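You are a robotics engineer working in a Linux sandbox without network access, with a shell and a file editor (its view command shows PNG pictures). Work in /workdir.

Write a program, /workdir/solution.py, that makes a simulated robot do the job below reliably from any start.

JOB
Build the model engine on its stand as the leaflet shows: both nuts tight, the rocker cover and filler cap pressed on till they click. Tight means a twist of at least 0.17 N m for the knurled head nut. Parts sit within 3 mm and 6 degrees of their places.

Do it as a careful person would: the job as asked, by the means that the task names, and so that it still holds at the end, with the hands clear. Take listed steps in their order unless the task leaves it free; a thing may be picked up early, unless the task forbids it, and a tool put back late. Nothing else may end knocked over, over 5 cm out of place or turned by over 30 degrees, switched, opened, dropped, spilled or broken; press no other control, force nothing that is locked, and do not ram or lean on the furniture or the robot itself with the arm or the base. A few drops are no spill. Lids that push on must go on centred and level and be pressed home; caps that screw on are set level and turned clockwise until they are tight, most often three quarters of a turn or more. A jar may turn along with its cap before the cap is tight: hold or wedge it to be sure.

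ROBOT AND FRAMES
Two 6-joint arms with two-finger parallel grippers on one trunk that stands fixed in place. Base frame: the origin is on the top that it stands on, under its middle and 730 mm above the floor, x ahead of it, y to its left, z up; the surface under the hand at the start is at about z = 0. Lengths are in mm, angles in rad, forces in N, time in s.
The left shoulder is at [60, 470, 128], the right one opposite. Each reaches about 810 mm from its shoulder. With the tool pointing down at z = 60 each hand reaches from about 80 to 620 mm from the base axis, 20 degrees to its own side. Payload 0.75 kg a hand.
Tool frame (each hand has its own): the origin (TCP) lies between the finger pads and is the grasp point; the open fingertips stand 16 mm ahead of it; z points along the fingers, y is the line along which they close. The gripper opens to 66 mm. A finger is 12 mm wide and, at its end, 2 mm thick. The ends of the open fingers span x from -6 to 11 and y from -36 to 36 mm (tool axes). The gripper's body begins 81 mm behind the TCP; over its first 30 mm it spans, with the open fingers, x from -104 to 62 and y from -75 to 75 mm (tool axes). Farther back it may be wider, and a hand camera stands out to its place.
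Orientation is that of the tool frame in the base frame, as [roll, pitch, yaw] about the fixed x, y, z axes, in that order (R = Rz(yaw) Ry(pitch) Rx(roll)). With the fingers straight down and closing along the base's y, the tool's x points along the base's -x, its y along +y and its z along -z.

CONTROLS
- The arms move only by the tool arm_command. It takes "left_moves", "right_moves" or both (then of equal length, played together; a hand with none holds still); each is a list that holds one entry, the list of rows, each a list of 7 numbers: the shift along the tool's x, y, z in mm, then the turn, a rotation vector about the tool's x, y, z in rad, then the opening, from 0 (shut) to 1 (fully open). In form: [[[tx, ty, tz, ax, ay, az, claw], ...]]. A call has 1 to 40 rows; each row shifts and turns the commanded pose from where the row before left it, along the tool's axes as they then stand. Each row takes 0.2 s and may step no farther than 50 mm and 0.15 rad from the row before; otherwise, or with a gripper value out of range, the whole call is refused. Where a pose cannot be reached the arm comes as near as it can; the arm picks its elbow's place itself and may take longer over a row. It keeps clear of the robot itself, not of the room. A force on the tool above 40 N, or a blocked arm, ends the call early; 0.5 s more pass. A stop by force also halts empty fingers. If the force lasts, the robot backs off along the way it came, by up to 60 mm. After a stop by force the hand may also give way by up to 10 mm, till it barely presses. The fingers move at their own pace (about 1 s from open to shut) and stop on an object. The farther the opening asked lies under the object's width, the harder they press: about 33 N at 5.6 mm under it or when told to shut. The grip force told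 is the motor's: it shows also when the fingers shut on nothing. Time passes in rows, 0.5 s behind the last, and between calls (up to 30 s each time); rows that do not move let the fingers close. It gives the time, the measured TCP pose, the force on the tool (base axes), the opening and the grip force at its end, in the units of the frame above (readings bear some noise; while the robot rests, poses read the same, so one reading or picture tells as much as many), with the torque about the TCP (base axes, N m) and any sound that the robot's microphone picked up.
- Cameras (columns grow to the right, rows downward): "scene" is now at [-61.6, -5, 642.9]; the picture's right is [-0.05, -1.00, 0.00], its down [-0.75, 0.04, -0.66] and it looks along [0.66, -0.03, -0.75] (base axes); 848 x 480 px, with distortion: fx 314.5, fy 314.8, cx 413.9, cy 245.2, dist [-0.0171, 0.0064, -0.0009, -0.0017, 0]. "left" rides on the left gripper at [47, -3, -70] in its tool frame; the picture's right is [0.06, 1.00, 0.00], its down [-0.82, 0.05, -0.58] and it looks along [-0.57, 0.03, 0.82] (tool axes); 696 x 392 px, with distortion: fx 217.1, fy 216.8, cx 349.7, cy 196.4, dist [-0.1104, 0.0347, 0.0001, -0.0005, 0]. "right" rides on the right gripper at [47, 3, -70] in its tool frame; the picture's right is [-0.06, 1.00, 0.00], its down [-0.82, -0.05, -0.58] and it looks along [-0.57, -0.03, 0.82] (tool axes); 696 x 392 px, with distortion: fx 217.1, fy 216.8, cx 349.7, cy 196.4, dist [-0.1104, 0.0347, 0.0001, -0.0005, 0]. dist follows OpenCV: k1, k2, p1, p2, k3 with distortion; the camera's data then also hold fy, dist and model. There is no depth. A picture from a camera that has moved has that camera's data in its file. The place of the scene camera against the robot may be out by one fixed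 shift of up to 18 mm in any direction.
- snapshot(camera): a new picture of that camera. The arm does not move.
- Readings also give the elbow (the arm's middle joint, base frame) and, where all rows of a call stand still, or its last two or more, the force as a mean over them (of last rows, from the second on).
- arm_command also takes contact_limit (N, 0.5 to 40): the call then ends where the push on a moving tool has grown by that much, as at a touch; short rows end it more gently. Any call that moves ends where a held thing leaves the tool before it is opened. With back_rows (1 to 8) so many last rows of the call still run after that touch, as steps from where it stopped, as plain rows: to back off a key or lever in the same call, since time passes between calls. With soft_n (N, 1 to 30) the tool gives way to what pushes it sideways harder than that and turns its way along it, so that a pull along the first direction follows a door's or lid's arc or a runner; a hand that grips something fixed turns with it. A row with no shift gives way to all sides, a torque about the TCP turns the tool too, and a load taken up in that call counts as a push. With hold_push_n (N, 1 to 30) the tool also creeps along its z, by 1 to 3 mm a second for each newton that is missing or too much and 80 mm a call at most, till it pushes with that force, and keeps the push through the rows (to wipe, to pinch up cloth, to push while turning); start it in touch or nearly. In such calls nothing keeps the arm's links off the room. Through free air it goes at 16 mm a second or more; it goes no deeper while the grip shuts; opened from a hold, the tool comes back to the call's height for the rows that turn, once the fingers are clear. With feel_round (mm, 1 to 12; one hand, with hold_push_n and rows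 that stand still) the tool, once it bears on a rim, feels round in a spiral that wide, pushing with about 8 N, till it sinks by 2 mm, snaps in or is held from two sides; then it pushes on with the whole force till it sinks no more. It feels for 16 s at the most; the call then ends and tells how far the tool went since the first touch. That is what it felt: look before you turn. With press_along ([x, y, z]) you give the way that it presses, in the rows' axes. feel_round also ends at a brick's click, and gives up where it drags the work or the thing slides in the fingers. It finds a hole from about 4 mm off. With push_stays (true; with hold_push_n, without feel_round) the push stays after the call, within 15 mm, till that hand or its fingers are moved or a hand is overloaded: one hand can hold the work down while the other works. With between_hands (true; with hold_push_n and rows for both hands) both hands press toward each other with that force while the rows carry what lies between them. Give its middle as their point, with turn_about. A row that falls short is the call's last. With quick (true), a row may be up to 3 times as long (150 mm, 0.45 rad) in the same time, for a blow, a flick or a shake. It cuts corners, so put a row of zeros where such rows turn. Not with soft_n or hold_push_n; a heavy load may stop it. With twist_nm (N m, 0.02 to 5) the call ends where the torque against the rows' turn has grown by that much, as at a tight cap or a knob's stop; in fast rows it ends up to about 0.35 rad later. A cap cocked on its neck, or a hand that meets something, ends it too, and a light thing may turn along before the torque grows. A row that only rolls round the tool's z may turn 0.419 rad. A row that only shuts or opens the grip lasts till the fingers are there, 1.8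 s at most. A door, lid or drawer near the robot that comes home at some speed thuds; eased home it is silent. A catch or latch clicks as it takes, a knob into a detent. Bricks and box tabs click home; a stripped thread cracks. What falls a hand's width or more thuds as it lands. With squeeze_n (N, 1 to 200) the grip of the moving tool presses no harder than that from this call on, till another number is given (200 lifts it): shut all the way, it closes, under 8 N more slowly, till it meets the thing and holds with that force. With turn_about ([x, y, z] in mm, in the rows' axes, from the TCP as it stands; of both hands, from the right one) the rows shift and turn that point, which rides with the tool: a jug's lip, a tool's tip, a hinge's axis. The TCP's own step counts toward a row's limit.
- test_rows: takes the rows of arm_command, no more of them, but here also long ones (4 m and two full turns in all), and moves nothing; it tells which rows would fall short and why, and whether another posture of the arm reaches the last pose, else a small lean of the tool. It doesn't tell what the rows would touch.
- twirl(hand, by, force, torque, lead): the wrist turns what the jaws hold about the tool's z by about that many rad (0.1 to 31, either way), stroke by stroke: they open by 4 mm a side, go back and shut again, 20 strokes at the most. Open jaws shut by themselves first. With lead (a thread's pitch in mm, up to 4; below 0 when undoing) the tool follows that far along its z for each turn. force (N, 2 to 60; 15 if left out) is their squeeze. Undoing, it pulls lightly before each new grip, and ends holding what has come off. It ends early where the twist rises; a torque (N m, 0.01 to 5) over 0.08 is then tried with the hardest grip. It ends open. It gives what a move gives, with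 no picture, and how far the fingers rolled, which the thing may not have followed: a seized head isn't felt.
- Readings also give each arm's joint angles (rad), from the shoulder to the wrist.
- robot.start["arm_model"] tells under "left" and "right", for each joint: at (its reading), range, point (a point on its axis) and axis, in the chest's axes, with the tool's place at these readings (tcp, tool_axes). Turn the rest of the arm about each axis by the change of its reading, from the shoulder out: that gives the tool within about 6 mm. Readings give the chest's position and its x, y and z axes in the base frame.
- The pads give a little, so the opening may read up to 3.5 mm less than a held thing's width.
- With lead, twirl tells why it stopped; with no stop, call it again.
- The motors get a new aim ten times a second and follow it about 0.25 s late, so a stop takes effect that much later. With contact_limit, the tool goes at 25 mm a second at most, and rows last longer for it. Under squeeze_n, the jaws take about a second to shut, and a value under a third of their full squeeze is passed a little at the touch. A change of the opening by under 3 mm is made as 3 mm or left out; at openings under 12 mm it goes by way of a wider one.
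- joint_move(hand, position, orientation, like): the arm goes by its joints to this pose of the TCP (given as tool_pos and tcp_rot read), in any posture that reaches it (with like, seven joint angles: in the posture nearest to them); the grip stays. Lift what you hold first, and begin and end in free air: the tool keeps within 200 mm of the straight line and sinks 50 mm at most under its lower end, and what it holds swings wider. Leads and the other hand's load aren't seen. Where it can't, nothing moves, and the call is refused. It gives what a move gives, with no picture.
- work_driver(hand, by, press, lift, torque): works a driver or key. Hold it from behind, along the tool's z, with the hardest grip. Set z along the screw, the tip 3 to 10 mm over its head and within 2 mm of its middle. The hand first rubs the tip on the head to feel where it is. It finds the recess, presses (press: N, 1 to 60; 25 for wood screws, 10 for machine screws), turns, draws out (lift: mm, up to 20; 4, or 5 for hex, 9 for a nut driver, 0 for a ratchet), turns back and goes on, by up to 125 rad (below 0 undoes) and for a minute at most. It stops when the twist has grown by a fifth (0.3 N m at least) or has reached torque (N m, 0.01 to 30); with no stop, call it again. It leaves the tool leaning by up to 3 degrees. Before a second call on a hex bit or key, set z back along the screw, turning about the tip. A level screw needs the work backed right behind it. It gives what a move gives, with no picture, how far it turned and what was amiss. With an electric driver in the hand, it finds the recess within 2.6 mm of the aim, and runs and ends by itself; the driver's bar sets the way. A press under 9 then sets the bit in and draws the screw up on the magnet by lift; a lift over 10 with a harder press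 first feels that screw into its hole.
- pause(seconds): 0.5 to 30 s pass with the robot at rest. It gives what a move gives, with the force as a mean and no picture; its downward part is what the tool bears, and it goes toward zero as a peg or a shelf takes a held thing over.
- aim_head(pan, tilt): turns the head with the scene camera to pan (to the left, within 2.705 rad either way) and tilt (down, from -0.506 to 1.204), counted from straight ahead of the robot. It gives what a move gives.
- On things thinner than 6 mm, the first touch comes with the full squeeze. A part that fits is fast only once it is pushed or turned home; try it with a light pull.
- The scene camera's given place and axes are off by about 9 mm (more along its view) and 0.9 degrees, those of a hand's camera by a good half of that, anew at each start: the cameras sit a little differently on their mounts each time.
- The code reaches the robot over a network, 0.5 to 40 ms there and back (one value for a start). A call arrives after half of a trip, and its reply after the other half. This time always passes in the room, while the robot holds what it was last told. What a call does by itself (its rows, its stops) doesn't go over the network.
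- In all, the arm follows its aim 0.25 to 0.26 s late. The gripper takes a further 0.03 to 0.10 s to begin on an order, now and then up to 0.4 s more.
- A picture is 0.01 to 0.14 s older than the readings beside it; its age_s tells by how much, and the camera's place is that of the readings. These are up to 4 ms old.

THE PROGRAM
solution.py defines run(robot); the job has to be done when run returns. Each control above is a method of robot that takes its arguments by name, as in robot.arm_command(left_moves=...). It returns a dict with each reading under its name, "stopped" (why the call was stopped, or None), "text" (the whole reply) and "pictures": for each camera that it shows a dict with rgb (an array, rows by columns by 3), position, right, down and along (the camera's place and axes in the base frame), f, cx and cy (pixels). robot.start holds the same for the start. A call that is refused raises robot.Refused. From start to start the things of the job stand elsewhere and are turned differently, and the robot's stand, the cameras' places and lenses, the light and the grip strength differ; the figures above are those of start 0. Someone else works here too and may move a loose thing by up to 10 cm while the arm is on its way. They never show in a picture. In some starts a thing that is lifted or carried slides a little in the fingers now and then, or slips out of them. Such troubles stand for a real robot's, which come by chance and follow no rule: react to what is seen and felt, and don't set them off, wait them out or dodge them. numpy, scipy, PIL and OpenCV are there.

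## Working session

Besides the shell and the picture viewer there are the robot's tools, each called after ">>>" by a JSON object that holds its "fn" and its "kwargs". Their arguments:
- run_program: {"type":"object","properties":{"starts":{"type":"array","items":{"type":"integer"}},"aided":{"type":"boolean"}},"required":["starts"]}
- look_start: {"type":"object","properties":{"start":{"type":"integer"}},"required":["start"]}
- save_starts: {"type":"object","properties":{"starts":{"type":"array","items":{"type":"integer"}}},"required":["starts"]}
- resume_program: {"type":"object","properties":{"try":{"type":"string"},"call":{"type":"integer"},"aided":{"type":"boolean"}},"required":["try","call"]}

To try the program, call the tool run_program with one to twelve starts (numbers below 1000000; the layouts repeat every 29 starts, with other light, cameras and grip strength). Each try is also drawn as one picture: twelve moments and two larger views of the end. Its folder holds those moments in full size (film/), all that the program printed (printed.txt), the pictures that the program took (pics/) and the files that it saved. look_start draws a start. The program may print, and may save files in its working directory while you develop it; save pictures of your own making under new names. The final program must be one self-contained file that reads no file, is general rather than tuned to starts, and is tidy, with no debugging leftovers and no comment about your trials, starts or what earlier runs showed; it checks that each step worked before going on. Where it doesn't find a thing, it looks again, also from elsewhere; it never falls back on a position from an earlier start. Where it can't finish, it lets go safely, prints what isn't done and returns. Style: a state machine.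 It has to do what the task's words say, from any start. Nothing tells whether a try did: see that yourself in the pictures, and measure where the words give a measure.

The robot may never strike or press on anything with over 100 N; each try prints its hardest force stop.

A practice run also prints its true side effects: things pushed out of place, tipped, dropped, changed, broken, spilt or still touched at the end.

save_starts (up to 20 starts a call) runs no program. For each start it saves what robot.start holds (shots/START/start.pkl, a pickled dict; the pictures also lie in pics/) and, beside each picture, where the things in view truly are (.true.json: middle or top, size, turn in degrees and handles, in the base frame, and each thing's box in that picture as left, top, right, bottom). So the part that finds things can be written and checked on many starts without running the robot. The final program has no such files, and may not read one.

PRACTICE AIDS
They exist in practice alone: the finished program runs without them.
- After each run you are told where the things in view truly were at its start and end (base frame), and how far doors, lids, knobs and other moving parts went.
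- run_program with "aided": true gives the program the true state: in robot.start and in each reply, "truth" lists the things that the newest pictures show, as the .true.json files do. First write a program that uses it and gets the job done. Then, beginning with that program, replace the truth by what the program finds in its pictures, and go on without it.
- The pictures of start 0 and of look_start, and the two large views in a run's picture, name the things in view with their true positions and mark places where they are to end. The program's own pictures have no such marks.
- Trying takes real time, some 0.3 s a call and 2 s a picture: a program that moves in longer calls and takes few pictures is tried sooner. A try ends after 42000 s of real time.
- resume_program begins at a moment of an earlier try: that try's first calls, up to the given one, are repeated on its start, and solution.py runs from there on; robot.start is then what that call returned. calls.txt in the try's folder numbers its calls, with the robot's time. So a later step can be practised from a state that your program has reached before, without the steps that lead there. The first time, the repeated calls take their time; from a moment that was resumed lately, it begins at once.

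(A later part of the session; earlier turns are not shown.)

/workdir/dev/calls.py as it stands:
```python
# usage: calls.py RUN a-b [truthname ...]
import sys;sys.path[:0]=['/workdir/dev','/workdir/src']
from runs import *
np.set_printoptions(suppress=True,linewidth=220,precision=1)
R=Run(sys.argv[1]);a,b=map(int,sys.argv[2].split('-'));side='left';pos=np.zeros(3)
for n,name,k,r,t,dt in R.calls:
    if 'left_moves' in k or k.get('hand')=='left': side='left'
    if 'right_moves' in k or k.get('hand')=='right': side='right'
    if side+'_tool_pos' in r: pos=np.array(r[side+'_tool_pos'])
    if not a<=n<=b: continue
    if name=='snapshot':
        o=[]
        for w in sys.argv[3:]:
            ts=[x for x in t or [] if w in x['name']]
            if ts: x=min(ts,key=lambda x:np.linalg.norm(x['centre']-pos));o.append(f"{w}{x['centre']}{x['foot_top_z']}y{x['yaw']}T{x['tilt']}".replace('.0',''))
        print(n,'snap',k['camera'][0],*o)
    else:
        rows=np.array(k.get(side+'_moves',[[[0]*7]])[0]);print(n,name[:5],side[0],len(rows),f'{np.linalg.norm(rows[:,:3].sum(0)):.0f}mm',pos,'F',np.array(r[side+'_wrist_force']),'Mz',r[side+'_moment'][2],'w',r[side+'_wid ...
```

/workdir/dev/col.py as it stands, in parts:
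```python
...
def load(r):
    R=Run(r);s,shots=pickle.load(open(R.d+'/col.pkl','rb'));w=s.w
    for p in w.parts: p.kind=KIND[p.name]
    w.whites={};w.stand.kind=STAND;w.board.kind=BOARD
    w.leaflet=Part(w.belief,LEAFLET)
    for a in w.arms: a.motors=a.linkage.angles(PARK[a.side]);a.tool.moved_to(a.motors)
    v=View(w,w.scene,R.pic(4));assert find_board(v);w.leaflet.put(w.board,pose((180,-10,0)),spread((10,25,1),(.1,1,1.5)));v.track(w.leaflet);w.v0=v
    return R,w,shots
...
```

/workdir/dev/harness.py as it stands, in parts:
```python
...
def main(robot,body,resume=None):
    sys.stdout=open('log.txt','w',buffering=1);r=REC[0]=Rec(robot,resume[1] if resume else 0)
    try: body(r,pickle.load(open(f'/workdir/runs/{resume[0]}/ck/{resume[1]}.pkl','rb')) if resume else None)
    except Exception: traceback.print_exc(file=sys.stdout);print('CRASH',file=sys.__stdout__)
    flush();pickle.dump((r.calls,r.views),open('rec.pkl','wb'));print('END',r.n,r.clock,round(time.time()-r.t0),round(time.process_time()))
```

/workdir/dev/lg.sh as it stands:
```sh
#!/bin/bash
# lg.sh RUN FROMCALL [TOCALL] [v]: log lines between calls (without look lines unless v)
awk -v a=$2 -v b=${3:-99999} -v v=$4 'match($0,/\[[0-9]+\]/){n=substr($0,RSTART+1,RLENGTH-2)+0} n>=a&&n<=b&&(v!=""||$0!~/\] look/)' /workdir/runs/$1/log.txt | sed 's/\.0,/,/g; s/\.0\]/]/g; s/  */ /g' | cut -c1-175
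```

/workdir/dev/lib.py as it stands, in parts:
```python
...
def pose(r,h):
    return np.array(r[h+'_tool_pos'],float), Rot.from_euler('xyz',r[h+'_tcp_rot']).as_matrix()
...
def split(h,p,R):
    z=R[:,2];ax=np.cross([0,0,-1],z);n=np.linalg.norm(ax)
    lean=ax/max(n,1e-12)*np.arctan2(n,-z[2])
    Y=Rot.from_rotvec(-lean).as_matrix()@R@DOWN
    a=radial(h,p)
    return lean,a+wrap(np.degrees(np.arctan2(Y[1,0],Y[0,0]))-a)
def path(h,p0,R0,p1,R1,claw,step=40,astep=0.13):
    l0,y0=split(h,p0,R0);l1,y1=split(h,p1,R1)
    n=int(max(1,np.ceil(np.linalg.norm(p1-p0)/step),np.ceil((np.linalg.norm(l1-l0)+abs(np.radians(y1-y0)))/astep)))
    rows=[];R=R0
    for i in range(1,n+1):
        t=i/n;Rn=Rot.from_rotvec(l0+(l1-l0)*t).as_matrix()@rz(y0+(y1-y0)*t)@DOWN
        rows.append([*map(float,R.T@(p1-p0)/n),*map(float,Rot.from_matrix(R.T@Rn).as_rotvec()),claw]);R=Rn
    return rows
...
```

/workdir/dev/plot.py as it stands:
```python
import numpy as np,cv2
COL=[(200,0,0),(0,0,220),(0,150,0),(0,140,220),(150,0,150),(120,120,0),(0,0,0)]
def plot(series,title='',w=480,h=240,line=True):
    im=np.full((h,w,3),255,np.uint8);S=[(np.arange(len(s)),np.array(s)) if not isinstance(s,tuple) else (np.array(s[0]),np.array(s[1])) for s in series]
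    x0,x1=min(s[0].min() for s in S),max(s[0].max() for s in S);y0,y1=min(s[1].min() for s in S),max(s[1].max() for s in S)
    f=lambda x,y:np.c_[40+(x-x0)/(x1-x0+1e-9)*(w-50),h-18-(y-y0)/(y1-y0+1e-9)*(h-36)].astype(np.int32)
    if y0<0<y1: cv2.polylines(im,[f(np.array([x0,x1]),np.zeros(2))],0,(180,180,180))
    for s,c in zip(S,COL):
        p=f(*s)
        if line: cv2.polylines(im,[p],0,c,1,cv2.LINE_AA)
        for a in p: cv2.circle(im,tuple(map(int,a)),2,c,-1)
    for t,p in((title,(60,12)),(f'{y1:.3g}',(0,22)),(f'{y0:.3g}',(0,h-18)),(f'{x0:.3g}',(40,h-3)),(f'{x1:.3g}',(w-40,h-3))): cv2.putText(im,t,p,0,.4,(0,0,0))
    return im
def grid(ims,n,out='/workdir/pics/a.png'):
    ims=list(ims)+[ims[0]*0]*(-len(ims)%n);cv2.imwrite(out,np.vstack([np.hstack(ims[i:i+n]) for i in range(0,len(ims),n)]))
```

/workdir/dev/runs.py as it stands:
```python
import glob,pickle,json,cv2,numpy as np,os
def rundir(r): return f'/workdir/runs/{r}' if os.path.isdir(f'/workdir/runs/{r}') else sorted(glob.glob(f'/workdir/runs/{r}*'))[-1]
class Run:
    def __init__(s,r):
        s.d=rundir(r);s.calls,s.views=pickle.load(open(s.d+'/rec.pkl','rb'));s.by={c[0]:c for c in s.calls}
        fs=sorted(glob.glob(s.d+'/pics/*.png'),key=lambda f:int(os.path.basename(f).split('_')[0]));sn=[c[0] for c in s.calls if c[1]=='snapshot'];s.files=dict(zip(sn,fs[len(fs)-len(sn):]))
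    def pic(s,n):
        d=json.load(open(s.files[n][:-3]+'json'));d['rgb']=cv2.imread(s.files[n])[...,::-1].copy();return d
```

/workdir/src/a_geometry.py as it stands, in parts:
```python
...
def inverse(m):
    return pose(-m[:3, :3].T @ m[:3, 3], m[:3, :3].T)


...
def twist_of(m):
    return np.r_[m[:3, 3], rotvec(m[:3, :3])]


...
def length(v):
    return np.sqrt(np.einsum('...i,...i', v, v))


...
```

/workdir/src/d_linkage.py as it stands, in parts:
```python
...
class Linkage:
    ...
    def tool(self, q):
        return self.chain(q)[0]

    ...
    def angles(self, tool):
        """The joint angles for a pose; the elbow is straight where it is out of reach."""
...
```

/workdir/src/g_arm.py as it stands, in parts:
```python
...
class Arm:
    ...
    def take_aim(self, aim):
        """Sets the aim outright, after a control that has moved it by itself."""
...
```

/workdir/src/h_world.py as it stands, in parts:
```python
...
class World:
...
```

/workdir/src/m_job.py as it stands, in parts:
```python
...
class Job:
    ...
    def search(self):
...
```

>>> {"fn": "run_program", "kwargs": {"starts": [1,20,22,11], "aided": true}}

```text
start 1: the program ran to its end; ended at 228 s after 122 calls; force stops 0; side effects: none; picture: runs/025_start1/film.png
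truly, at the start (base frame, mm): engine display stand middle [362.0, -39.0, 70.0], turned -90.0 degrees; model engine block middle [477.0, 165.0, 30.0], turned -90.0 degrees; model piston middle [537.0, 209.0, 12.0], turned 149.0 degrees; model piston middle [245.0, 355.0, 10.0], turned 3.0 degrees; model piston middle [462.0, 353.0, 10.0], turned 179.0 degrees; model piston middle [206.0, 103.0, 21.0], turned -42.0 degrees; model head gasket middle [392.0, 165.0, 19.0], turned -90.0 degrees; model cylinder head middle [461.0, -252.0, 28.0], turned -90.0 degrees; model air cleaner middle [353.0, -255.0, 18.0], turned 146.0 degrees; model exhaust stack middle [335.0, -387.0, 39.0], turned -18.0 degrees; model radiator core middle [452.0, 283.0, 54.0], turned -90.0 degrees; model oil filter middle [288.0, 197.0, 26.0], turned 82.0 degrees; knurled head nut middle [242.0, -359.0, 16.0], turned 175.0 degrees; knurled head nut middle [380.0, -359.0, 16.0], turned -161.0 degrees; model rocker cover middle [234.0, -62.0, 21.0], turned -122.0 degrees; model filler cap middle [500.0, -445.0, 7.0], turned -148.0 degrees
truly, at the end (base frame, mm): engine display stand middle [362.0, -39.0, 70.0], turned -90.0 degrees; model engine block middle [484.0, 92.0, 30.0], turned -89.0 degrees; model piston middle [537.0, 209.0, 12.0], turned 149.0 degrees; model piston middle [245.0, 355.0, 10.0], turned 3.0 degrees; model piston middle [462.0, 353.0, 10.0], turned 179.0 degrees; model piston middle [206.0, 103.0, 21.0], turned -42.0 degrees; model head gasket middle [392.0, 165.0, 19.0], turned -90.0 degrees; model cylinder head middle [461.0, -252.0, 28.0], turned -90.0 degrees; model air cleaner middle [353.0, -255.0, 18.0], turned 146.0 degrees; model exhaust stack middle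 [335.0, -387.0, 39.0], turned -18.0 degrees; model radiator core middle [452.0, 283.0, 54.0], turned -90.0 degrees; model oil filter middle [288.0, 197.0, 26.0], turned 82.0 degrees; knurled head nut middle [242.0, -359.0, 16.0], turned 175.0 degrees; knurled head nut middle [380.0, -359.0, 16.0], turned -161.0 degrees; model rocker cover middle [234.0, -62.0, 21.0], turned -122.0 degrees; model filler cap middle [500.0, -445.0, 7.0], turned -148.0 degrees
LEFT ['radiator', 'oil filter', 'block', 'piston', 'piston', 'piston', 'piston', 'gasket', 'head', 'nut', 'nut', 'rocker cover', 'filler cap', 'exhaust stack', 'air cleaner'] the fingers did not close on the piston

start 20: the program ran to its end; ended at 278 s after 149 calls; force stops 0; side effects: none; picture: runs/025_start20/film.png
truly, at the start (base frame, mm): engine display stand middle [379.0, -39.0, 70.0], turned 56.0 degrees; model engine block middle [477.0, 165.0, 30.0], turned -90.0 degrees; model piston middle [259.0, 175.0, 21.0], turned 180.0 degrees; model piston middle [540.0, 221.0, 12.0], turned -175.0 degrees; model piston middle [203.0, -25.0, 21.0], turned 168.0 degrees; model piston middle [266.0, 331.0, 21.0], turned 100.0 degrees; model head gasket middle [392.0, 165.0, 19.0], turned -90.0 degrees; model cylinder head middle [461.0, -252.0, 28.0], turned -90.0 degrees; model air cleaner middle [441.0, -407.0, 18.0], turned -77.0 degrees; model exhaust stack middle [171.0, -297.0, 9.0], turned -92.0 degrees; model radiator core middle [452.0, 283.0, 54.0], turned -90.0 degrees; model oil filter middle [416.0, 320.0, 26.0], turned 92.0 degrees; knurled head nut middle [366.0, -405.0, 16.0], turned 72.0 degrees; knurled head nut middle [353.0, -277.0, 16.0], turned 120.0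 degrees; model rocker cover middle [291.0, -324.0, 21.0], turned -89.0 degrees; model filler cap middle [214.0, -62.0, 16.0], turned 36.0 degrees
truly, at the end (base frame, mm): engine display stand middle [385.0, -38.0, 70.0], turned 78.0 degrees; model engine block middle [477.0, 165.0, 30.0], turned -90.0 degrees; model piston middle [259.0, 175.0, 21.0], turned 180.0 degrees; model piston middle [540.0, 221.0, 12.0], turned -175.0 degrees; model piston middle [203.0, -25.0, 21.0], turned 168.0 degrees; model piston middle [266.0, 331.0, 21.0], turned 100.0 degrees; model head gasket middle [392.0, 165.0, 19.0], turned -90.0 degrees; model cylinder head middle [461.0, -252.0, 28.0], turned -90.0 degrees; model air cleaner middle [441.0, -407.0, 18.0], turned -77.0 degrees; model exhaust stack middle [171.0, -297.0, 9.0], turned -92.0 degrees; model radiator core middle [452.0, 283.0, 54.0], turned -90.0 degrees; model oil filter middle [273.0, 3.0, 26.0], turned 77.0 degrees; knurled head nut middle [366.0, -405.0, 16.0], turned 72.0 degrees; knurled head nut middle [353.0, -277.0, 16.0], turned 120.0 degrees; model rocker cover middle [291.0, -324.0, 21.0], turned -90.0 degrees; model filler cap middle [214.0, -62.0, 16.0], turned 36.0 degrees
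LEFT ['radiator', 'oil filter', 'block', 'piston', 'piston', 'piston', 'piston', 'gasket', 'head', 'nut', 'nut', 'rocker cover', 'filler cap', 'exhaust stack', 'air cleaner'] the fingers did not close on the exhaust stack

start 22: the program ran to its end; ended at 150 s after 78 calls; force stops 0; side effects: none; picture: runs/025_start22/film.png
truly, at the start (base frame, mm): engine display stand middle [280.0, -39.0, 70.0], turned -22.0 degrees; model engine block middle [458.0, 161.0, 30.0], turned -88.0 degrees; model piston middle [411.0, 320.0, 21.0], turned 145.0 degrees; model piston middle [346.0, 293.0, 21.0], turned 3.0 degrees; model piston middle [236.0, 267.0, 21.0], turned -137.0 degrees; model piston middle [246.0, 96.0, 21.0], turned -65.0 degrees; model head gasket middle [373.0, 159.0, 19.0], turned -88.0 degrees; model cylinder head middle [455.0, -256.0, 28.0], turned -88.0 degrees; model air cleaner middle [505.0, -368.0, 18.0], turned -154.0 degrees; model exhaust stack middle [350.0, -277.0, 39.0], turned 97.0 degrees; model radiator core middle [430.0, 278.0, 54.0], turned -88.0 degrees; model oil filter middle [266.0, 352.0, 17.0], turned -85.0 degrees; knurled head nut middle [284.0, -280.0, 16.0], turned -111.0 degrees; knurled head nut middle [189.0, -314.0, 10.0], turned -69.0 degrees; model rocker cover middle [334.0, -431.0, 21.0], turned 157.0 degrees; model filler cap middle [300.0, -351.0, 16.0], turned 58.0 degrees
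truly, at the end (base frame, mm): engine display stand middle [280.0, -39.0, 70.0], turned -22.0 degrees; model engine block middle [458.0, 161.0, 30.0], turned -88.0 degrees; model piston middle [411.0, 320.0, 21.0], turned 145.0 degrees; model piston middle [346.0, 293.0, 21.0], turned 3.0 degrees; model piston middle [236.0, 267.0, 21.0], turned -137.0 degrees; model piston middle [246.0, 96.0, 21.0], turned -65.0 degrees; model head gasket middle [373.0, 158.0, 19.0], turned -88.0 degrees; model cylinder head middle [455.0, -256.0, 28.0], turned -88.0 degrees; model air cleaner middle [505.0, -368.0, 18.0], turned -154.0 degrees; model exhaust stack middle [350.0, -277.0, 39.0], turned 97.0 degrees; model radiator core middle [430.0, 278.0, 54.0], turned -88.0 degrees; model oil filter middle [266.0, 352.0, 17.0], turned -85.0 degrees; knurled head nut middle [284.0, -280.0, 16.0], turned -111.0 degrees; knurled head nut middle [250.0, -388.0, 16.0], turned 69.0 degrees; model rocker cover middle [334.0, -431.0, 21.0], turned 157.0 degrees; model filler cap middle [300.0, -351.0, 16.0], turned 58.0 degrees
LEFT ['radiator', 'oil filter', 'block', 'piston', 'piston', 'piston', 'piston', 'gasket', 'head', 'nut', 'nut', 'rocker cover', 'filler cap', 'exhaust stack', 'air cleaner']

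start 11: the program ran to its end; ended at 174 s after 91 calls; force stops 0; side effects: none; picture: runs/025_start11/film.png
truly, at the start (base frame, mm): engine display stand middle [390.0, -51.0, 70.0], turned -69.0 degrees; model engine block middle [477.0, 165.0, 30.0], turned -90.0 degrees; model piston middle [406.0, 353.0, 10.0], turned -9.0 degrees; model piston middle [323.0, 106.0, 21.0], turned -124.0 degrees; model piston middle [352.0, 277.0, 21.0], turned -47.0 degrees; model piston middle [217.0, 47.0, 21.0], turned 153.0 degrees; model head gasket middle [392.0, 165.0, 19.0], turned -90.0 degrees; model cylinder head middle [461.0, -252.0, 28.0], turned -90.0 degrees; model air cleaner middle [295.0, -397.0, 18.0], turned 28.0 degrees; model exhaust stack middle [315.0, -210.0, 39.0], turned -90.0 degrees; model radiator core middle [452.0, 283.0, 54.0], turned -90.0 degrees; model oil filter middle [217.0, 199.0, 26.0], turned 131.0 degrees; knurled head nut middle [204.0, -37.0, 16.0], turned -104.0 degrees; knurled head nut middle [269.0, -119.0, 16.0], turned -102.0 degrees; model rocker cover middle [410.0, -436.0, 19.0], turned -33.0 degrees; model filler cap middle [345.0, -298.0, 16.0], turned -35.0 degrees
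truly, at the end (base frame, mm): engine display stand middle [376.0, -64.0, 70.0], turned -69.0 degrees; model engine block middle [477.0, 165.0, 30.0], turned -90.0 degrees; model piston middle [248.0, -185.0, 21.0], turned 140.0 degrees; model piston middle [323.0, 106.0, 21.0], turned -124.0 degrees; model piston middle [352.0, 277.0, 21.0], turned -47.0 degrees; model piston middle [217.0, 47.0, 21.0], turned 153.0 degrees; model head gasket middle [392.0, 165.0, 19.0], turned -90.0 degrees; model cylinder head middle [461.0, -252.0, 28.0], turned -90.0 degrees; model air cleaner middle [295.0, -397.0, 18.0], turned 28.0 degrees; model exhaust stack middle [315.0, -210.0, 39.0], turned -90.0 degrees; model radiator core middle [452.0, 283.0, 54.0], turned -90.0 degrees; model oil filter middle [217.0, 199.0, 26.0], turned 131.0 degrees; knurled head nut middle [204.0, -37.0, 16.0], turned -104.0 degrees; knurled head nut middle [269.0, -119.0, 16.0], turned -102.0 degrees; model rocker cover middle [410.0, -437.0, 19.0], turned -33.0 degrees; model filler cap middle [345.0, -298.0, 16.0], turned -35.0 degrees
LEFT ['radiator', 'oil filter', 'block', 'piston', 'piston', 'piston', 'piston', 'gasket', 'head', 'nut', 'nut', 'rocker cover', 'filler cap', 'exhaust stack', 'air cleaner']
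```

```bash
cd /workdir; dev/lg.sh 025_start1 27 | grep -v "sight\|inspect"; dev/brief.sh 025_start1 | head -1
```

```text
== [27] t=59 real=72 SEARCH radiator 
 ADOPT piston 0.65 True me [241.6 355.1 11.7] z11.4 y93.3 T88.7 | true [245, 355, 10] [-4, 24] y3.0 T90
 ADOPT piston 0.66 True me [458.3 356.8 12.4] z11.8 y88.3 T87.5 | true [462, 353, 10] [-4, 24] y179.0 T90
 ADOPT oil filter 0.71 True me [284.1 197.4 26. ] z9.0 y0.1 T0.0 | true [288, 197, 26] [9, 43] y82.0 T0
 ADOPT piston 0.79 True me [203.3 101.8 18.8] z6.8 y-0.5 T0.6 | true [206, 103, 21] [9, 33] y-42.0 T0
 ADOPT air cleaner 0.58 True me [ 351.5 -254.5 18. ] z9.0 y-0.0 T0.0 | true [353, -255, 18] [9, 27] y146.0 T0
 ADOPT nut 0.66 True me [ 241.8 -359.2 16. ] z9.0 y-0.1 T0.0 | true [242, -359, 16] [9, 23] y175.0 T0
 ADOPT nut 0.71 True me [ 379.8 -358.4 16. ] z9.0 y0.1 T0.0 | true [380, -359, 16] [9, 23] y-161.0 T0
 ADOPT exhaust stack 0.52 True me [ 333.9 -387.2 39.1] z9.1 y-0.5 T0.0 | true [335, -387, 39] [9, 69] y-18.0 T0
 ADOPT filler cap 0.80 True me [ 500.8 -443.7 7. ] z0.0 y0.2 T0.0 | true [500, -445, 7] [0, 14] y-148.0 T0
 ADOPT piston 0.74 True me [533.9 210.3 12. ] z-0.0 y-0.3 T0.0 | true [537, 209, 12] [0, 24] y149.0 T0
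== [65] t=130 real=157 CHOOSE radiator 
== [65] t=130 real=159 PICK radiator me [241.2 355.1 11.9] z11.6 y93.3 T88.6 | true [245, 355, 10] [-4, 24] y3.0 T90
 move piston left cost 4.5 mounts False lean [44, 45] goal [257.6 273.4 8.9] T0
Setback: the fingers did not close on the piston
== [78] t=150 real=176 RECOVER radiator me [239.2 363.6 13.8] z12.9 y93.3 T86.0 | true [245, 355, 10] [-4, 24] y3.0 T90
== [81] t=154 real=179 SEARCH radiator me [239.2 363.6 13.8] z12.9 y93.3 T86.0 | true [245, 355, 10] [-4, 24] y3.0 T90
 ADOPT piston 0.69 True me [240.7 354.8 10.8] z10.8 y-86.5 T90.3 | true [245, 355, 10] [-4, 24] y3.0 T90
== [87] t=166 real=192 CHOOSE radiator me [240.7 354.8 10.8] z10.8 y-86.5 T90.3 | true [245, 355, 10] [-4, 24] y3.0 T90
== [87] t=166 real=194 PICK radiator me [240.7 354.8 10.8] z10.8 y-86.5 T90.3 | true [245, 355, 10] [-4, 24] y3.0 T90
 move piston left cost 4.6 mounts False lean [45, 45] goal [257.8 273.3 8.9] T0
Setback: the fingers did not close on the piston
== [100] t=188 real=212 RECOVER radiator me [238.8 363.2 13.3] z12.7 y93.7 T87.2 | true [245, 355, 10] [-4, 24] y3.0 T90
== [103] t=192 real=215 SEARCH radiator me [238.8 363.2 13.3] z12.7 y93.7 T87.2 | true [245, 355, 10] [-4, 24] y3.0 T90
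 ADOPT piston 0.65 True me [240.6 354.4 11. ] z10.8 y93.6 T88.8 | true [245, 355, 10] [-4, 24] y3.0 T90
== [109] t=204 real=228 CHOOSE radiator me [240.6 354.4 11. ] z10.8 y93.6 T88.8 | true [245, 355, 10] [-4, 24] y3.0 T90
== [109] t=204 real=230 PICK radiator me [240.6 354.4 11. ] z10.8 y93.6 T88.8 | true [245, 355, 10] [-4, 24] y3.0 T90
 move piston left cost 4.5 mounts False lean [44, 45] goal [257.7 273.5 8.9] T0
Setback: the fingers did not close on the piston
== [122] t=228 real=250 RECOVER radiator me [239. 362.5 13.1] z12.4 y93.7 T86.7 | true [245, 355, 10] [-4, 24] y3.0 T90
STOPPED BY TEST
Given up (the fingers did not close on the piston). Not done: radiator, oil filter, block, piston, piston, piston, piston, gasket, head, nut, nut, rocker cover, filler cap, ex
END 122 228.2 250 35
++++++ SEARCH[27,t59]i+i+i+i+i+i+i+iii+i+iii+
```

```bash
cd /workdir; dev/lg.sh 025_start1 65 78 v | grep look; python3 dev/calls.py 025_start1 66-78; python3 dev/ov.py 025_start1 66-77 -z 3 -p piston -c 3 -s 420
```

```text
 [65] look l board:28,0.99,0.2 block:196,0.05,0.5! gasket:16,0.97,0.5
 [67] look l piston:64,0.62,2.3 diator:61,0.64,2.0
 [69] look l piston:63,0.57,1.0 diator:43,0.53,2.0
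 [71] look l piston:60,0.49,1.5 diator:39,0.50,5.9!
66 arm_c l 16 324mm [237.2 366.1  67.9] F [ 0.6 -0.3  1.7] Mz -0.01 w 34.1  
67 snap l
68 arm_c l 3 24mm [238.3 376.2  47. ] F [ 1.3 -1.6  1.8] Mz 0.08 w 34.1  
69 snap l
70 arm_c l 4 19mm [238.5 376.9  38.4] F [ 1.4 -1.4  2.3] Mz -0.02 w 34.1  
71 snap l
72 arm_c l 7 14mm [236.7 376.7  36.8] F [1.3 0.1 2.9] Mz 0.0 w 34.1  
73 arm_c l 6 7mm [231.6 376.6  35.3] F [-1.5  0.3  1.3] Mz 0.02 w 34.1  
74 arm_c l 6 0mm [231.7 377.7  36.6] F [0.1 1.5 1.5] Mz -0.02 w 34.1  
75 arm_c l 6 1mm [231.4 376.8  37.1] F [1.5 1.3 1.9] Mz -0.05 w 34.1  
76 arm_c l 2 19mm [223.6 377.2  51.2] F [-0.6  1.2 -2.3] Mz 0.09 w 0.0  
77 arm_c l 2 16mm [217.7 376.4  65.9] F [-2.7 -0.6 -1.5] Mz 0.04 w 34.1  
78 arm_c l 7 58mm [218.9 376.3 121. ] F [-0.4  0.8 -2.6] Mz -0.03 w 34.1  
```

View /workdir/pics/a.png

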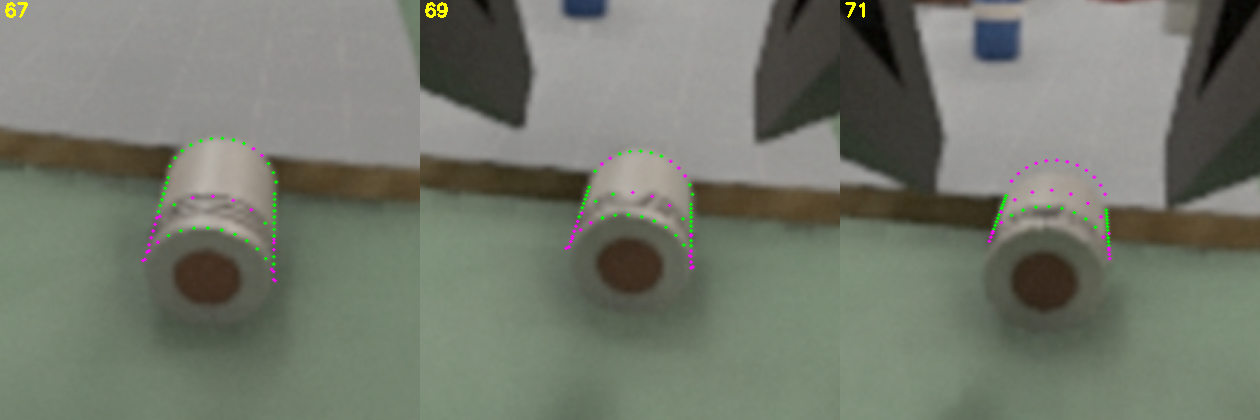

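```bash
cd /workdir; cat dev/cmd.py; python3 dev/cmd.py 025_start1 66-79; python3 - <<'E'
import sys;sys.path[:0]=['/workdir/dev','/workdir/src']
from runs import *
R=Run('025_start1')
for n,name,k,r,t,dt in R.calls:
    if 66<=n<=79 and 'left_joint angles' in r: print(n,r['left_joint angles'],r['text'][:0])
import pickle
print(pickle.load(open('/workdir/shots/1/start.pkl','rb'))['arm_model']['left']['range'])
print([c for c in R.calls if c[0]==75][0][3]['text'])
E
```

```text
# cmd.py RUN a-b : chained command vs reading (joint space, mrad)
import sys;sys.path[:0]=['/workdir/dev','/workdir/src']
from runs import *
from d_linkage import *
np.set_printoptions(suppress=True,linewidth=220,precision=1)
R=Run(sys.argv[1]);a,b=map(int,sys.argv[2].split('-'))
st=pickle.load(open('shots/0/start.pkl','rb'));L={s:Linkage(st['arm_model'][s],np.array(st['chest position'])) for s in('left','right')};C={}
def P(r,s): return pose(r[s+'_tool_pos'],Rotation.from_euler('xyz',r[s+'_tcp_rot']).as_matrix())
for n,name,k,r,t,dt in R.calls:
    if name=='joint_move': s=k['hand'];C[s]=pose(k['position'],Rotation.from_euler('xyz',k['orientation']).as_matrix());rows=[]
    elif name=='arm_command':
        s='left' if 'left_moves' in k else 'right';rows=k[s+'_moves'][0]
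        if s not in C: continue
        for w in rows: C[s]=C[s]@nudge(np.array(w[:6]))
        if r['stopped']: C[s]=P(r,s)
    else: continue
    if a<=n<=b: print(n,name[:5],s[0],len(rows),'cmd',C[s][:3,3],'d',(P(r,s)-C[s])[:3,3],'dq',(1e3*(L[s].angles(C[s])-L[s].angles(P(r,s)))).round().astype(int),*[x[:2] for x in k if 'moves' not in x and name[0]=='a'])
66 arm_c l 16 cmd [239.4 367.3  70.3] d [-2.2 -1.2 -2.4] dq [ 7 -4 -7  2  7 -9]
68 arm_c l 3 cmd [238.9 377.   48.1] d [-0.6 -0.8 -1.1] dq [ 5 -6  0  0  2 -1]
70 arm_c l 4 cmd [238.6 376.2  29. ] d [-0.1  0.7  9.4] dq [ 10  50  14 -46 -29  79]
72 arm_c l 7 cmd [236.8 373.8  15.8] d [-0.1  2.9 21. ] dq [ -1 107  26 -97 -74 148]
73 arm_c l 6 cmd [230.4 373.5  12.1] d [ 1.2  3.1 23.2] dq [  -3  119   29 -102  -83  169]
74 arm_c l 6 cmd [230.3 373.2  12.1] d [ 1.4  4.5 24.5] dq [ -12  121   32 -109  -92  163]
75 arm_c l 6 cmd [229.7 372.2  12.1] d [ 1.7  4.6 25. ] dq [ -15  123   32 -107  -94  162]
76 arm_c l 2 cmd [227.8 374.2  30.9] d [-4.2  3.  20.3] dq [-10 102  23 -84 -92 135] sq
77 arm_c l 2 cmd [221.  374.2  45.3] d [-3.3  2.2 20.6] dq [ -8  88  33 -66 -98 109] sq
78 arm_c l 7 cmd [220.3 373.4 102.8] d [-1.4  2.9 18.2] dq [ -7  41  48 -34 -81  76]
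66 [-0.159, -0.311, 0.0, 2.676, 0.84, 1.073, -2.21] 
68 [-0.18, -0.239, 0.0, 2.69, 0.829, 1.004, -2.272] 
70 [-0.18, -0.202, 0.0, 2.698, 0.846, 0.972, -2.313] 
72 [-0.18, -0.199, 0.0, 2.705, 0.848, 0.965, -2.304] 
73 [-0.178, -0.211, 0.0, 2.721, 0.843, 0.96, -2.283] 
74 [-0.185, -0.215, 0.0, 2.717, 0.836, 0.97, -2.288] 
75 [-0.182, -0.215, 0.0, 2.716, 0.838, 0.974, -2.288] 
76 [-0.182, -0.3, 0.0, 2.712, 0.777, 1.04, -2.176] 
77 [-0.182, -0.368, 0.0, 2.698, 0.737, 1.112, -2.093] 
78 [-0.18, -0.525, 0.0, 2.58, 0.672, 1.323, -1.888] 
79 [-0.18, -0.525, 0.0, 2.58, 0.672, 1.323, -1.887] 
[[-3.05433, 3.05433], [-1.81514, 1.22173], [0.0, 0.0], [0.03491, 3.10669], [-3.05433, 3.05433], [-1.8326, 2.19911], [-3.05433, 3.05433]]
clock: 145.2
left_tool_pos: [231.4, 376.8, 37.1]
left_tcp_rot: [-3.093, 0.672, 1.658]
left_wrist_force: [1.5, 1.3, 1.9]
left_moment: [0.0, 0.08, -0.05]
left_width: 34.1
left_finger_force: 0.0
left_joint angles: [-0.182, -0.215, 0.0, 2.716, 0.838, 0.974, -2.288]
left_elbow: [54.1, 468.9, 433.8]
right_tool_pos: [301.0, -399.2, 231.6]
right_tcp_rot: [3.121, -0.002, -3.14]
right_wrist_force: [3.1, 0.7, 1.8]
right_moment: [-0.05, -0.04, 0.05]
right_width: 66.0
right_finger_force: 0.1
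right_joint angles: [0.269, -0.358, 0.0, 1.923, 0.021, 1.573, 0.267]
right_elbow: [13.3, -483.0, 430.0]
left joints allow a turn about the tool's z of: [0.0, -2.094]
chest position: [0.1, 0.1, 128.0]
chest axes: [[1.0, 0.0, 0.0], [0.0, 1.0, 0.0], [0.0, 0.0, 1.0]]
head pan, tilt: [0.002, 1.0]
```

```bash
cd /workdir; cat > dev/x_test.py <<'E'
from harness import *
from m_job import *
def body(robot,obj):
    w=World(robot);rng=np.random.default_rng(0);out=[]
    for a in w.arms: a.take_aim(a.linkage.angles(PARKED[a.side]))
    t0=time.time()
    while len(out)<500 and time.time()-t0<400:
        a=w.arms[len(out)%2];sg=1 if a.side=='left' else -1
        if len(out)%10<8:
            b=rng.uniform(-1.3,0.2)*sg;p=a.linkage.shoulder*(1,1,0)+rng.uniform(120,290)*np.array([np.cos(b),np.sin(b),0])
        else: p=np.array([rng.uniform(90,220),rng.uniform(-150,150),0])
        p[2]=rng.uniform(12,45)
        T=pose(p,rot(rng.uniform(-4,4)*Z)@DOWN@rot(rng.uniform(-55,55)*DEG*Y));q=a.linkage.angles(T)
        if abs(q[3])>2 or abs(q[5])>2.95 or not .2<q[4]<2.15 or length(a.linkage.tool(q)[:3,3]-p)>1: continue
        q1=a.linkage.angles(pose(120*Z)@T);way=[a.linkage.tool(x) for x in np.linspace(a.aim,q1,8)]+[pose(h*Z)@T for h in (60,30,0)]
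        rows=[twist_of(inverse(c)@d).tolist()+[.5] for c,d in zip(way,way[1:])]
        try: r=robot._r.test_rows(**{a.side+'_moves':[rows]})
        except robot.Refused as e: print(e);continue
        out.append((a.side,T,q,{k:v for k,v in r.items() if k!='pictures'}))
    pickle.dump(out,open('tests.pkl','wb'));print(len(out),time.time()-t0)
E
cp solution.py /tmp/sol_right.py; cat > solution.py <<'E'
import sys; sys.path[:0]=['/workdir/dev']
import harness,x_test
def run(robot): harness.main(robot,x_test.body)
E
cd dev; python3 -c "import x_test"; cd ..; dev/lg.sh 025_start20 60 | grep -v "sight\|inspect" | head -50
```

```text
== [65] t=128 real=175 DRAG radiator me [378.7 -34.8 38.7] z8.7 y56.1 T0.0 | true [379, -39, 70] [9, 130] y56.0 T0
 drag F3 [-14.3 13.9 0. ] [ 8.6 -4.5 -0. ] [-1.7 -7.6 0.7]
 drag F3 [ 8.6 -4.5 -0. ] [ 8.5 -4.6 0.1] [-9.7 -3.5 1. ]
 drag F6 [ 8.5 -4.6 0. ] [ 1.6 -0.8 0.4] [-4.3 0.4 -0.3]
== [71] t=137 real=211 CHOOSE radiator me [384.9 -34.4 38.6] z8.6 y77.9 T0.3 | true [385, -38, 70] [9, 130] y78.0 T0
== [71] t=137 real=212 PICK radiator me [414.9 324.1 26.1] z9.1 y0.2 T0.0 | true [416, 320, 26] [9, 43] y92.0 T0
 move oil filter left cost 2.5 mounts False lean [8, 8] goal [272. 5.8 9. ] T0
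== [83] t=153 real=232 SET_DOWN radiator me [414.9 324.2 61.8] z44.8 y0.4 T0.7 | true [416, 321, 61] [44, 78] y93.0 T1
 sink 4.0 F0 -> 0.5 [-114.3 32.9 -0.9] [0.4 0.2 1.6]
 sink 3.5 F0 -> 0.1 [-114.3 32.8 -0.9] [ 0. -0.2 8.1]
== [91] t=164 real=248 CHOOSE radiator me [272.7 5.6 26. ] z9.0 y-15.3 T0.1 | true [273, 3, 26] [9, 43] y77.0 T0
== [91] t=164 real=250 PICK radiator me [ 172.8 -295.1 10.5] z9.9 y172.7 T88.9 | true [171, -297, 9] [-3, 21] y-92.0 T90
 move exhaust stack right cost 4.7 mounts False lean [44, 45] goal [ 273.1 -204.4 9. ] T0
Setback: the fingers did not close on the exhaust stack
== [105] t=189 real=271 RECOVER radiator me [ 172.2 -295.8 8.9] z8.2 y174.6 T88.8 | true [171, -297, 9] [-3, 21] y-92.0 T90
== [108] t=193 real=275 SEARCH radiator me [ 172.2 -295.8 8.9] z8.2 y174.6 T88.8 | true [171, -297, 9] [-3, 21] y-92.0 T90
 ADOPT exhaust stack 0.44 True me [ 172.5 -295.5 9.6] z9.2 y174.4 T89.2 | true [171, -297, 9] [-3, 21] y-92.0 T90
== [114] t=208 real=290 CHOOSE radiator me [ 172.5 -295.5 9.6] z9.2 y174.4 T89.2 | true [171, -297, 9] [-3, 21] y-92.0 T90
== [114] t=208 real=291 PICK radiator me [ 172.5 -295.5 9.6] z9.2 y174.4 T89.2 | true [171, -297, 9] [-3, 21] y-92.0 T90
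 move exhaust stack right cost 4.8 mounts False lean [44, 45] goal [ 272.9 -204.6 8.9] T0
Setback: the fingers did not close on the exhaust stack
== [127] t=235 real=315 RECOVER radiator me [ 169.8 -294.5 11.4] z10.8 y175.3 T88.8 | true [171, -297, 9] [-3, 21] y-92.0 T90
== [130] t=239 real=318 SEARCH radiator me [ 169.8 -294.5 11.4] z10.8 y175.3 T88.8 | true [171, -297, 9] [-3, 21] y-92.0 T90
 ADOPT exhaust stack 0.45 True me [ 172. -295.9 8.5] z8.1 y175.4 T89.3 | true [171, -297, 9] [-3, 21] y-92.0 T90
== [136] t=251 real=331 CHOOSE radiator me [ 172. -295.9 8.5] z8.1 y175.4 T89.3 | true [171, -297, 9] [-3, 21] y-92.0 T90
== [136] t=251 real=333 PICK radiator me [ 172. -295.9 8.5] z8.1 y175.4 T89.3 | true [171, -297, 9] [-3, 21] y-92.0 T90
 move exhaust stack right cost 4.8 mounts False lean [44, 45] goal [ 272.9 -204.6 8.9] T0
Setback: the fingers did not close on the exhaust stack
== [149] t=278 real=357 RECOVER radiator me [ 172.6 -296. 9.7] z9.8 y7.0 T90.2 | true [171, -297, 9] [-3, 21] y-92.0 T90
STOPPED BY TEST
Given up (the fingers did not close on the exhaust stack). Not done: radiator, oil filter, block, piston, piston, piston, piston, gasket, head, nut, nut, rocker cover, filler 
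END 149 278.1 357 43
```

>>> {"fn": "run_program", "kwargs": {"starts": [1], "aided": true}}

```text
start 1: the program ran to its end; ended at 10 s after 502 calls; force stops 0; side effects: none; picture: runs/026_start1/film.png
truly, at the start (base frame, mm): engine display stand middle [362.0, -39.0, 70.0], turned -90.0 degrees; model engine block middle [477.0, 165.0, 30.0], turned -90.0 degrees; model piston middle [537.0, 209.0, 12.0], turned 149.0 degrees; model piston middle [245.0, 355.0, 10.0], turned 3.0 degrees; model piston middle [462.0, 353.0, 10.0], turned 179.0 degrees; model piston middle [206.0, 103.0, 21.0], turned -42.0 degrees; model head gasket middle [392.0, 165.0, 19.0], turned -90.0 degrees; model cylinder head middle [461.0, -252.0, 28.0], turned -90.0 degrees; model air cleaner middle [353.0, -255.0, 18.0], turned 146.0 degrees; model exhaust stack middle [335.0, -387.0, 39.0], turned -18.0 degrees; model radiator core middle [452.0, 283.0, 54.0], turned -90.0 degrees; model oil filter middle [288.0, 197.0, 26.0], turned 82.0 degrees; knurled head nut middle [242.0, -359.0, 16.0], turned 175.0 degrees; knurled head nut middle [380.0, -359.0, 16.0], turned -161.0 degrees; model rocker cover middle [234.0, -62.0, 21.0], turned -122.0 degrees; model filler cap middle [500.0, -445.0, 7.0], turned -148.0 degrees
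truly, at the end (base frame, mm): engine display stand middle [362.0, -39.0, 70.0], turned -90.0 degrees; model engine block middle [477.0, 165.0, 30.0], turned -90.0 degrees; model piston middle [537.0, 209.0, 12.0], turned 149.0 degrees; model piston middle [245.0, 355.0, 10.0], turned 3.0 degrees; model piston middle [462.0, 353.0, 10.0], turned 179.0 degrees; model piston middle [206.0, 103.0, 21.0], turned -42.0 degrees; model head gasket middle [392.0, 165.0, 19.0], turned -90.0 degrees; model cylinder head middle [461.0, -252.0, 28.0], turned -90.0 degrees; model air cleaner middle [353.0, -255.0, 18.0], turned 146.0 degrees; model exhaust stack middle [335.0, -387.0, 39.0], turned -18.0 degrees; model radiator core middle [452.0, 283.0, 54.0], turned -90.0 degrees; model oil filter middle [288.0, 197.0, 26.0], turned 82.0 degrees; knurled head nut middle [242.0, -359.0, 16.0], turned 175.0 degrees; knurled head nut middle [380.0, -359.0, 16.0], turned -161.0 degrees; model rocker cover middle [234.0, -62.0, 21.0], turned -122.0 degrees; model filler cap middle [500.0, -445.0, 7.0], turned -148.0 degrees
```

```bash
cd /workdir; cat runs/026_start1/log.txt | tail -3; cat > /tmp/a.py <<'E'
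import sys; sys.path[:0]=['/workdir/dev','/workdir/src']
from t_plan import *
import re,collections
O=pickle.load(open('runs/026_start1/tests.pkl','rb'))
print({k:str(v)[:100] for k,v in O[0][3].items()})
c=collections.Counter(re.sub(r'-?[\d.]+','#',o[3]['text'])[:330] for o in O)
for k,v in c.most_common(7): print(v,repr(k))
E
python3 /tmp/a.py; python3 dev/cmd.py 025_start20 94-104
```

```text
500 43.29317665100098
END 2 3.8 46 2
{'stopped': 'None', 'text': "left hand would fall short: row 8, 9, 10 (row 8: the arm would meet the robot's body; short by 32.0 ", 'left hand would fall short': "row 8, 9, 10 (row 8: the arm would meet the robot's body; short by 32.0 mm and 0.0 rad; no clear pos", 'truth': "[{'name': 'engine display stand', 'centre': [362.0, -39.0, 70.0], 'size': [208.0, 116.0, 121.0], 'ya"}
336 'every row is in reach'
27 "left hand would fall short: row #, #, # (row #: the arm would meet the robot's body; short by # mm and # rad; no clear posture reaches the last pose from here)"
27 "right hand would fall short: row #, #, # (row #: the arm would meet the robot's body; short by # mm and # rad; no clear posture reaches the last pose from here)"
22 "left hand would fall short: row #, # (row #: the arm would meet the robot's body; short by # mm and # rad; no clear posture reaches the last pose from here; it does with the tool turned by [#, #, #] rad about the base axes)"
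17 "right hand would fall short: row #, # (row #: the arm would meet the robot's body; short by # mm and # rad; no clear posture reaches the last pose from here; it does with the tool turned by [#, #, #] rad about the base axes)"
16 "right hand would fall short: row # (row #: the arm would meet the robot's body; short by # mm and # rad; no clear posture reaches the last pose from here; it does with the tool turned by [#, #, #] rad about the base axes)"
15 "left hand would fall short: row # (row #: the arm would meet the robot's body; short by # mm and # rad; no clear posture reaches the last pose from here; it does with the tool turned by [#, #, #] rad about the base axes)"
95 arm_c r 3 cmd [ 159.5 -300.8   58.4] d [-1.1 -1.6 -1.2] dq [  0  -4   1 -11  -2   0]
97 arm_c r 7 cmd [ 161.5 -301.7   24.6] d [-3.5 -0.3 12.4] dq [-19  51  16 -49 -57  56]
99 arm_c r 9 cmd [ 164.1 -304.8   10. ] d [-4.6 -0.  29.9] dq [ -28  130   34 -108 -127  140]
100 arm_c r 6 cmd [ 166.7 -312.8    8.6] d [-5.5  1.4 34.3] dq [ -30  155   41 -122 -144  172]
101 arm_c r 6 cmd [ 166.7 -312.8    8.6] d [-4.7  1.3 34.6] dq [ -26  158   40 -120 -143  176]
102 arm_c r 6 cmd [ 166.5 -312.7    8.6] d [-5.   0.8 34.2] dq [ -33  152   39 -118 -147  165]
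103 arm_c r 2 cmd [ 167.  -317.2   36.9] d [-3.1 -4.1 31.9] dq [ -22  124   44  -84 -152  132] sq
104 arm_c r 2 cmd [ 169.8 -325.1   63.2] d [-4.  -1.9 31.9] dq [ -26  102   56  -55 -149  107] sq
```

```bash
cd /workdir; cat > /tmp/a.py <<'E'
import sys; sys.path[:0]=['/workdir/dev','/workdir/src']
from t_plan import *
import re,collections
from scipy.optimize import minimize
O=pickle.load(open('runs/026_start1/tests.pkl','rb'));D=[]
print(collections.Counter(re.findall(r'row \d+: ([^;]*);',' '.join(o[3]['text'] for o in O))))
for side,T,q,r in O:
    m=re.search(r'fall short: row ([\d, ]+)',r['text']);rows=[int(x) for x in m[1].replace(',',' ').split()] if m else []
    if rows and min(rows)<7: continue
    for row,h in ((7,120),(8,60),(9,30),(10,0)): D.append((side,pose(h*Z)@T,row in rows))
for name,sel in (('base',lambda T:abs(T[1,3])>170),('mast',lambda T:abs(T[1,3])<=170)):
    S=[d for d in D if sel(d[1])];M=np.array([d[1] for d in S]);y=np.array([d[2] for d in S]);sg=np.array([1 if d[0]=='left' else -1 for d in S]);print(name,len(S),y.sum())
    s=np.linspace(0,1,9)[:,None]
    def dist(p):
        pts=np.vstack([(p[0]+s*(p[2]-p[0]))*X+(p[1]+s*(p[3]-p[1]))*Z+k*p[8]*Y for k in (-1,0,1)]);W=np.einsum('nij,kj->nki',M[:,:3,:3],pts)+M[:,None,:3,3];W[...,1]*=sg[:,None]
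        return np.sqrt((W[...,0]-p[4])**2+(W[...,1]-p[5])**2+np.maximum(W[...,2]-p[6],0)**2).min(1)-p[7]
    best=None
    for t in range(4):
        p0=np.array([0,-50,0,-150,60 if name=='base' else 0,470*(name=='base'),40+40*t,150,30.])+np.random.randn(9)*10
        r=minimize(lambda p:np.logaddexp(0,dist(p)*(2*y-1)/2).sum()+1e-4*((p-p0)**2).sum(),p0,method='BFGS')
        d=dist(r.x);print(round(r.fun,1),r.x,((d<0)!=y).sum(),d[y].max().round(1),d[~y].min().round(1))
E
OMP_NUM_THREADS=2 python3 /tmp/a.py
```

```text
Counter({"the arm would meet the robot's body": 159, 'joint 5 at its end (1 is at the shoulder)': 5})
base 1588 331
236.6 [  -1.8  -38.1  -51.7 -138.9   70.3  467.1   34.6  147.1   24.7] 59 22.9 -21.2
236.8 [  -1.8  -38.1  -51.6 -139.    70.4  467.    34.8  146.9   24.7] 58 23.0 -21.2
237.0 [  -1.8  -38.   -51.7 -139.    70.5  467.    34.9  146.8   24.7] 58 23.0 -21.2
238.2 [  -1.8  -38.1  -51.6 -138.9   70.5  466.9   35.   146.7   24.7] 58 23.0 -21.2
mast 396 34
114.4 [  12.1   17.9  -34.7 -122.   -27.1   -9.4  246.2  108.4   16.6] 16 76.3 -1.7
113.2 [  12.1   17.8  -34.7 -122.1  -26.7   -9.3  248.   108.   -16.6] 16 76.3 -1.7
112.0 [  12.2   18.   -34.8 -122.3  -26.7   -9.4  250.5  107.8  -16.7] 16 76.3 -1.8
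110.4 [  12.3   18.2  -35.1 -122.4  -26.6   -9.5  253.8  107.5   17. ] 16 76.2 -1.8
```

```bash
cd /workdir; cat > /tmp/a.py <<'E'
import sys; sys.path[:0]=['/workdir/dev','/workdir/src']
from t_plan import *
import re,collections
from scipy.optimize import minimize
O=pickle.load(open('runs/026_start1/tests.pkl','rb'));D=[]
for side,T,q,r in O:
    m=re.search(r'fall short: row ([\d, ]+)',r['text']);rows=[int(x) for x in m[1].replace(',',' ').split()] if m else []
    if (rows and min(rows)<7) or 'joint 5' in r['text']: continue
    for row,h in ((7,120),(8,60),(9,30),(10,0)):
        D.append((side,pose(h*Z)@T,row in rows))
        if row in rows: break
for name,sel in (('base',lambda T:abs(T[1,3])>170),('mast',lambda T:abs(T[1,3])<=170)):
  S=[d for d in D if sel(d[1])];M=np.array([d[1] for d in S]);y=np.array([d[2] for d in S]);sg=np.array([1 if d[0]=='left' else -1 for d in S]);print(name,len(S),y.sum())
  if name=='base': M[:,1,3]-=470*sg
  for nh,nb in (((2,1),(3,1),(3,2),(4,2),(4,3)) if name=='base' else ((2,2),)):
    def dist(p):
        h=p[:4*nh].reshape(-1,4);b=p[4*nh:].reshape(-1,4);h=np.vstack([h,h*(1,-1,1,1)]);b=np.vstack([b,b*(1,-1,1,1)])
        W=np.einsum('nij,kj->nki',M[:,:3,:3],h[:,:3])+M[:,None,:3,3]
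        return (length(W[:,:,None]-b[:,:3])-h[:,3,None]-b[:,3]).reshape(len(M),-1).min(1)
    R=[]
    for t in range(3):
        p0=np.r_[np.array([[0,20,-30,40],[-60,5,-110,50],[0,50,-90,40],[40,5,-80,40]])[:nh].ravel(),np.array([[70,10,30,100],[110,40,10,50],[60,10,120,60]] if name=='base' else [[0,0,80,50],[0,0,180,50]])[:nb].ravel()];p0=p0+np.random.randn(len(p0))*6
        r=minimize(lambda p:np.logaddexp(0,dist(p)*(2*y-1)/2).sum()+1e-3*((p-p0)**2).sum(),p0,method='BFGS',options=dict(maxiter=150));R.append(r)
    r=min(R,key=lambda r:r.fun);d=dist(r.x);print(round(r.fun,1),r.x.reshape(-1,4).round().astype(int).tolist(),((d<0)!=y).sum(),d[y].max().round(1),d[~y].min().round(1))
E
OMP_NUM_THREADS=1 python3 /tmp/a.py
```

```text
base 1401 144
204.9 [[-2, 30, -38, 40], [-54, 0, -126, 52], [72, 9, 34, 100]] 62 26.1 -13.7
109.1 [[-3, 36, -10, 21], [-61, 0, -123, 46], [-2, 32, -93, 51], [76, 12, 39, 94]] 47 9.8 -18.8
108.7 [[-3, 36, -10, 29], [-59, 0, -122, 54], [0, 34, -95, 58], [77, 13, 40, 85], [114, 36, -3, 54]] 46 9.8 -18.5
103.1 [[-2, 37, -6, 28], [-54, 0, -121, 59], [7, 61, -105, 42], [39, 0, -97, 31], [71, 9, 36, 91], [117, 42, 16, 44]] 36 8.9 -20.0
74.9 [[-2, 38, -8, 22], [-99, 31, -125, 8], [-5, 30, -86, 55], [34, -4, -93, 32], [89, 22, 43, 77], [109, 29, 13, 48], [56, 0, 138, 34]] 29 4.3 -15.6
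mast 363 12
11.1 [[2, 22, -50, 27], [-33, 0, -110, 53], [9, 13, 65, 45], [-2, 10, 213, 31]] 4 3.9 -1.6
```

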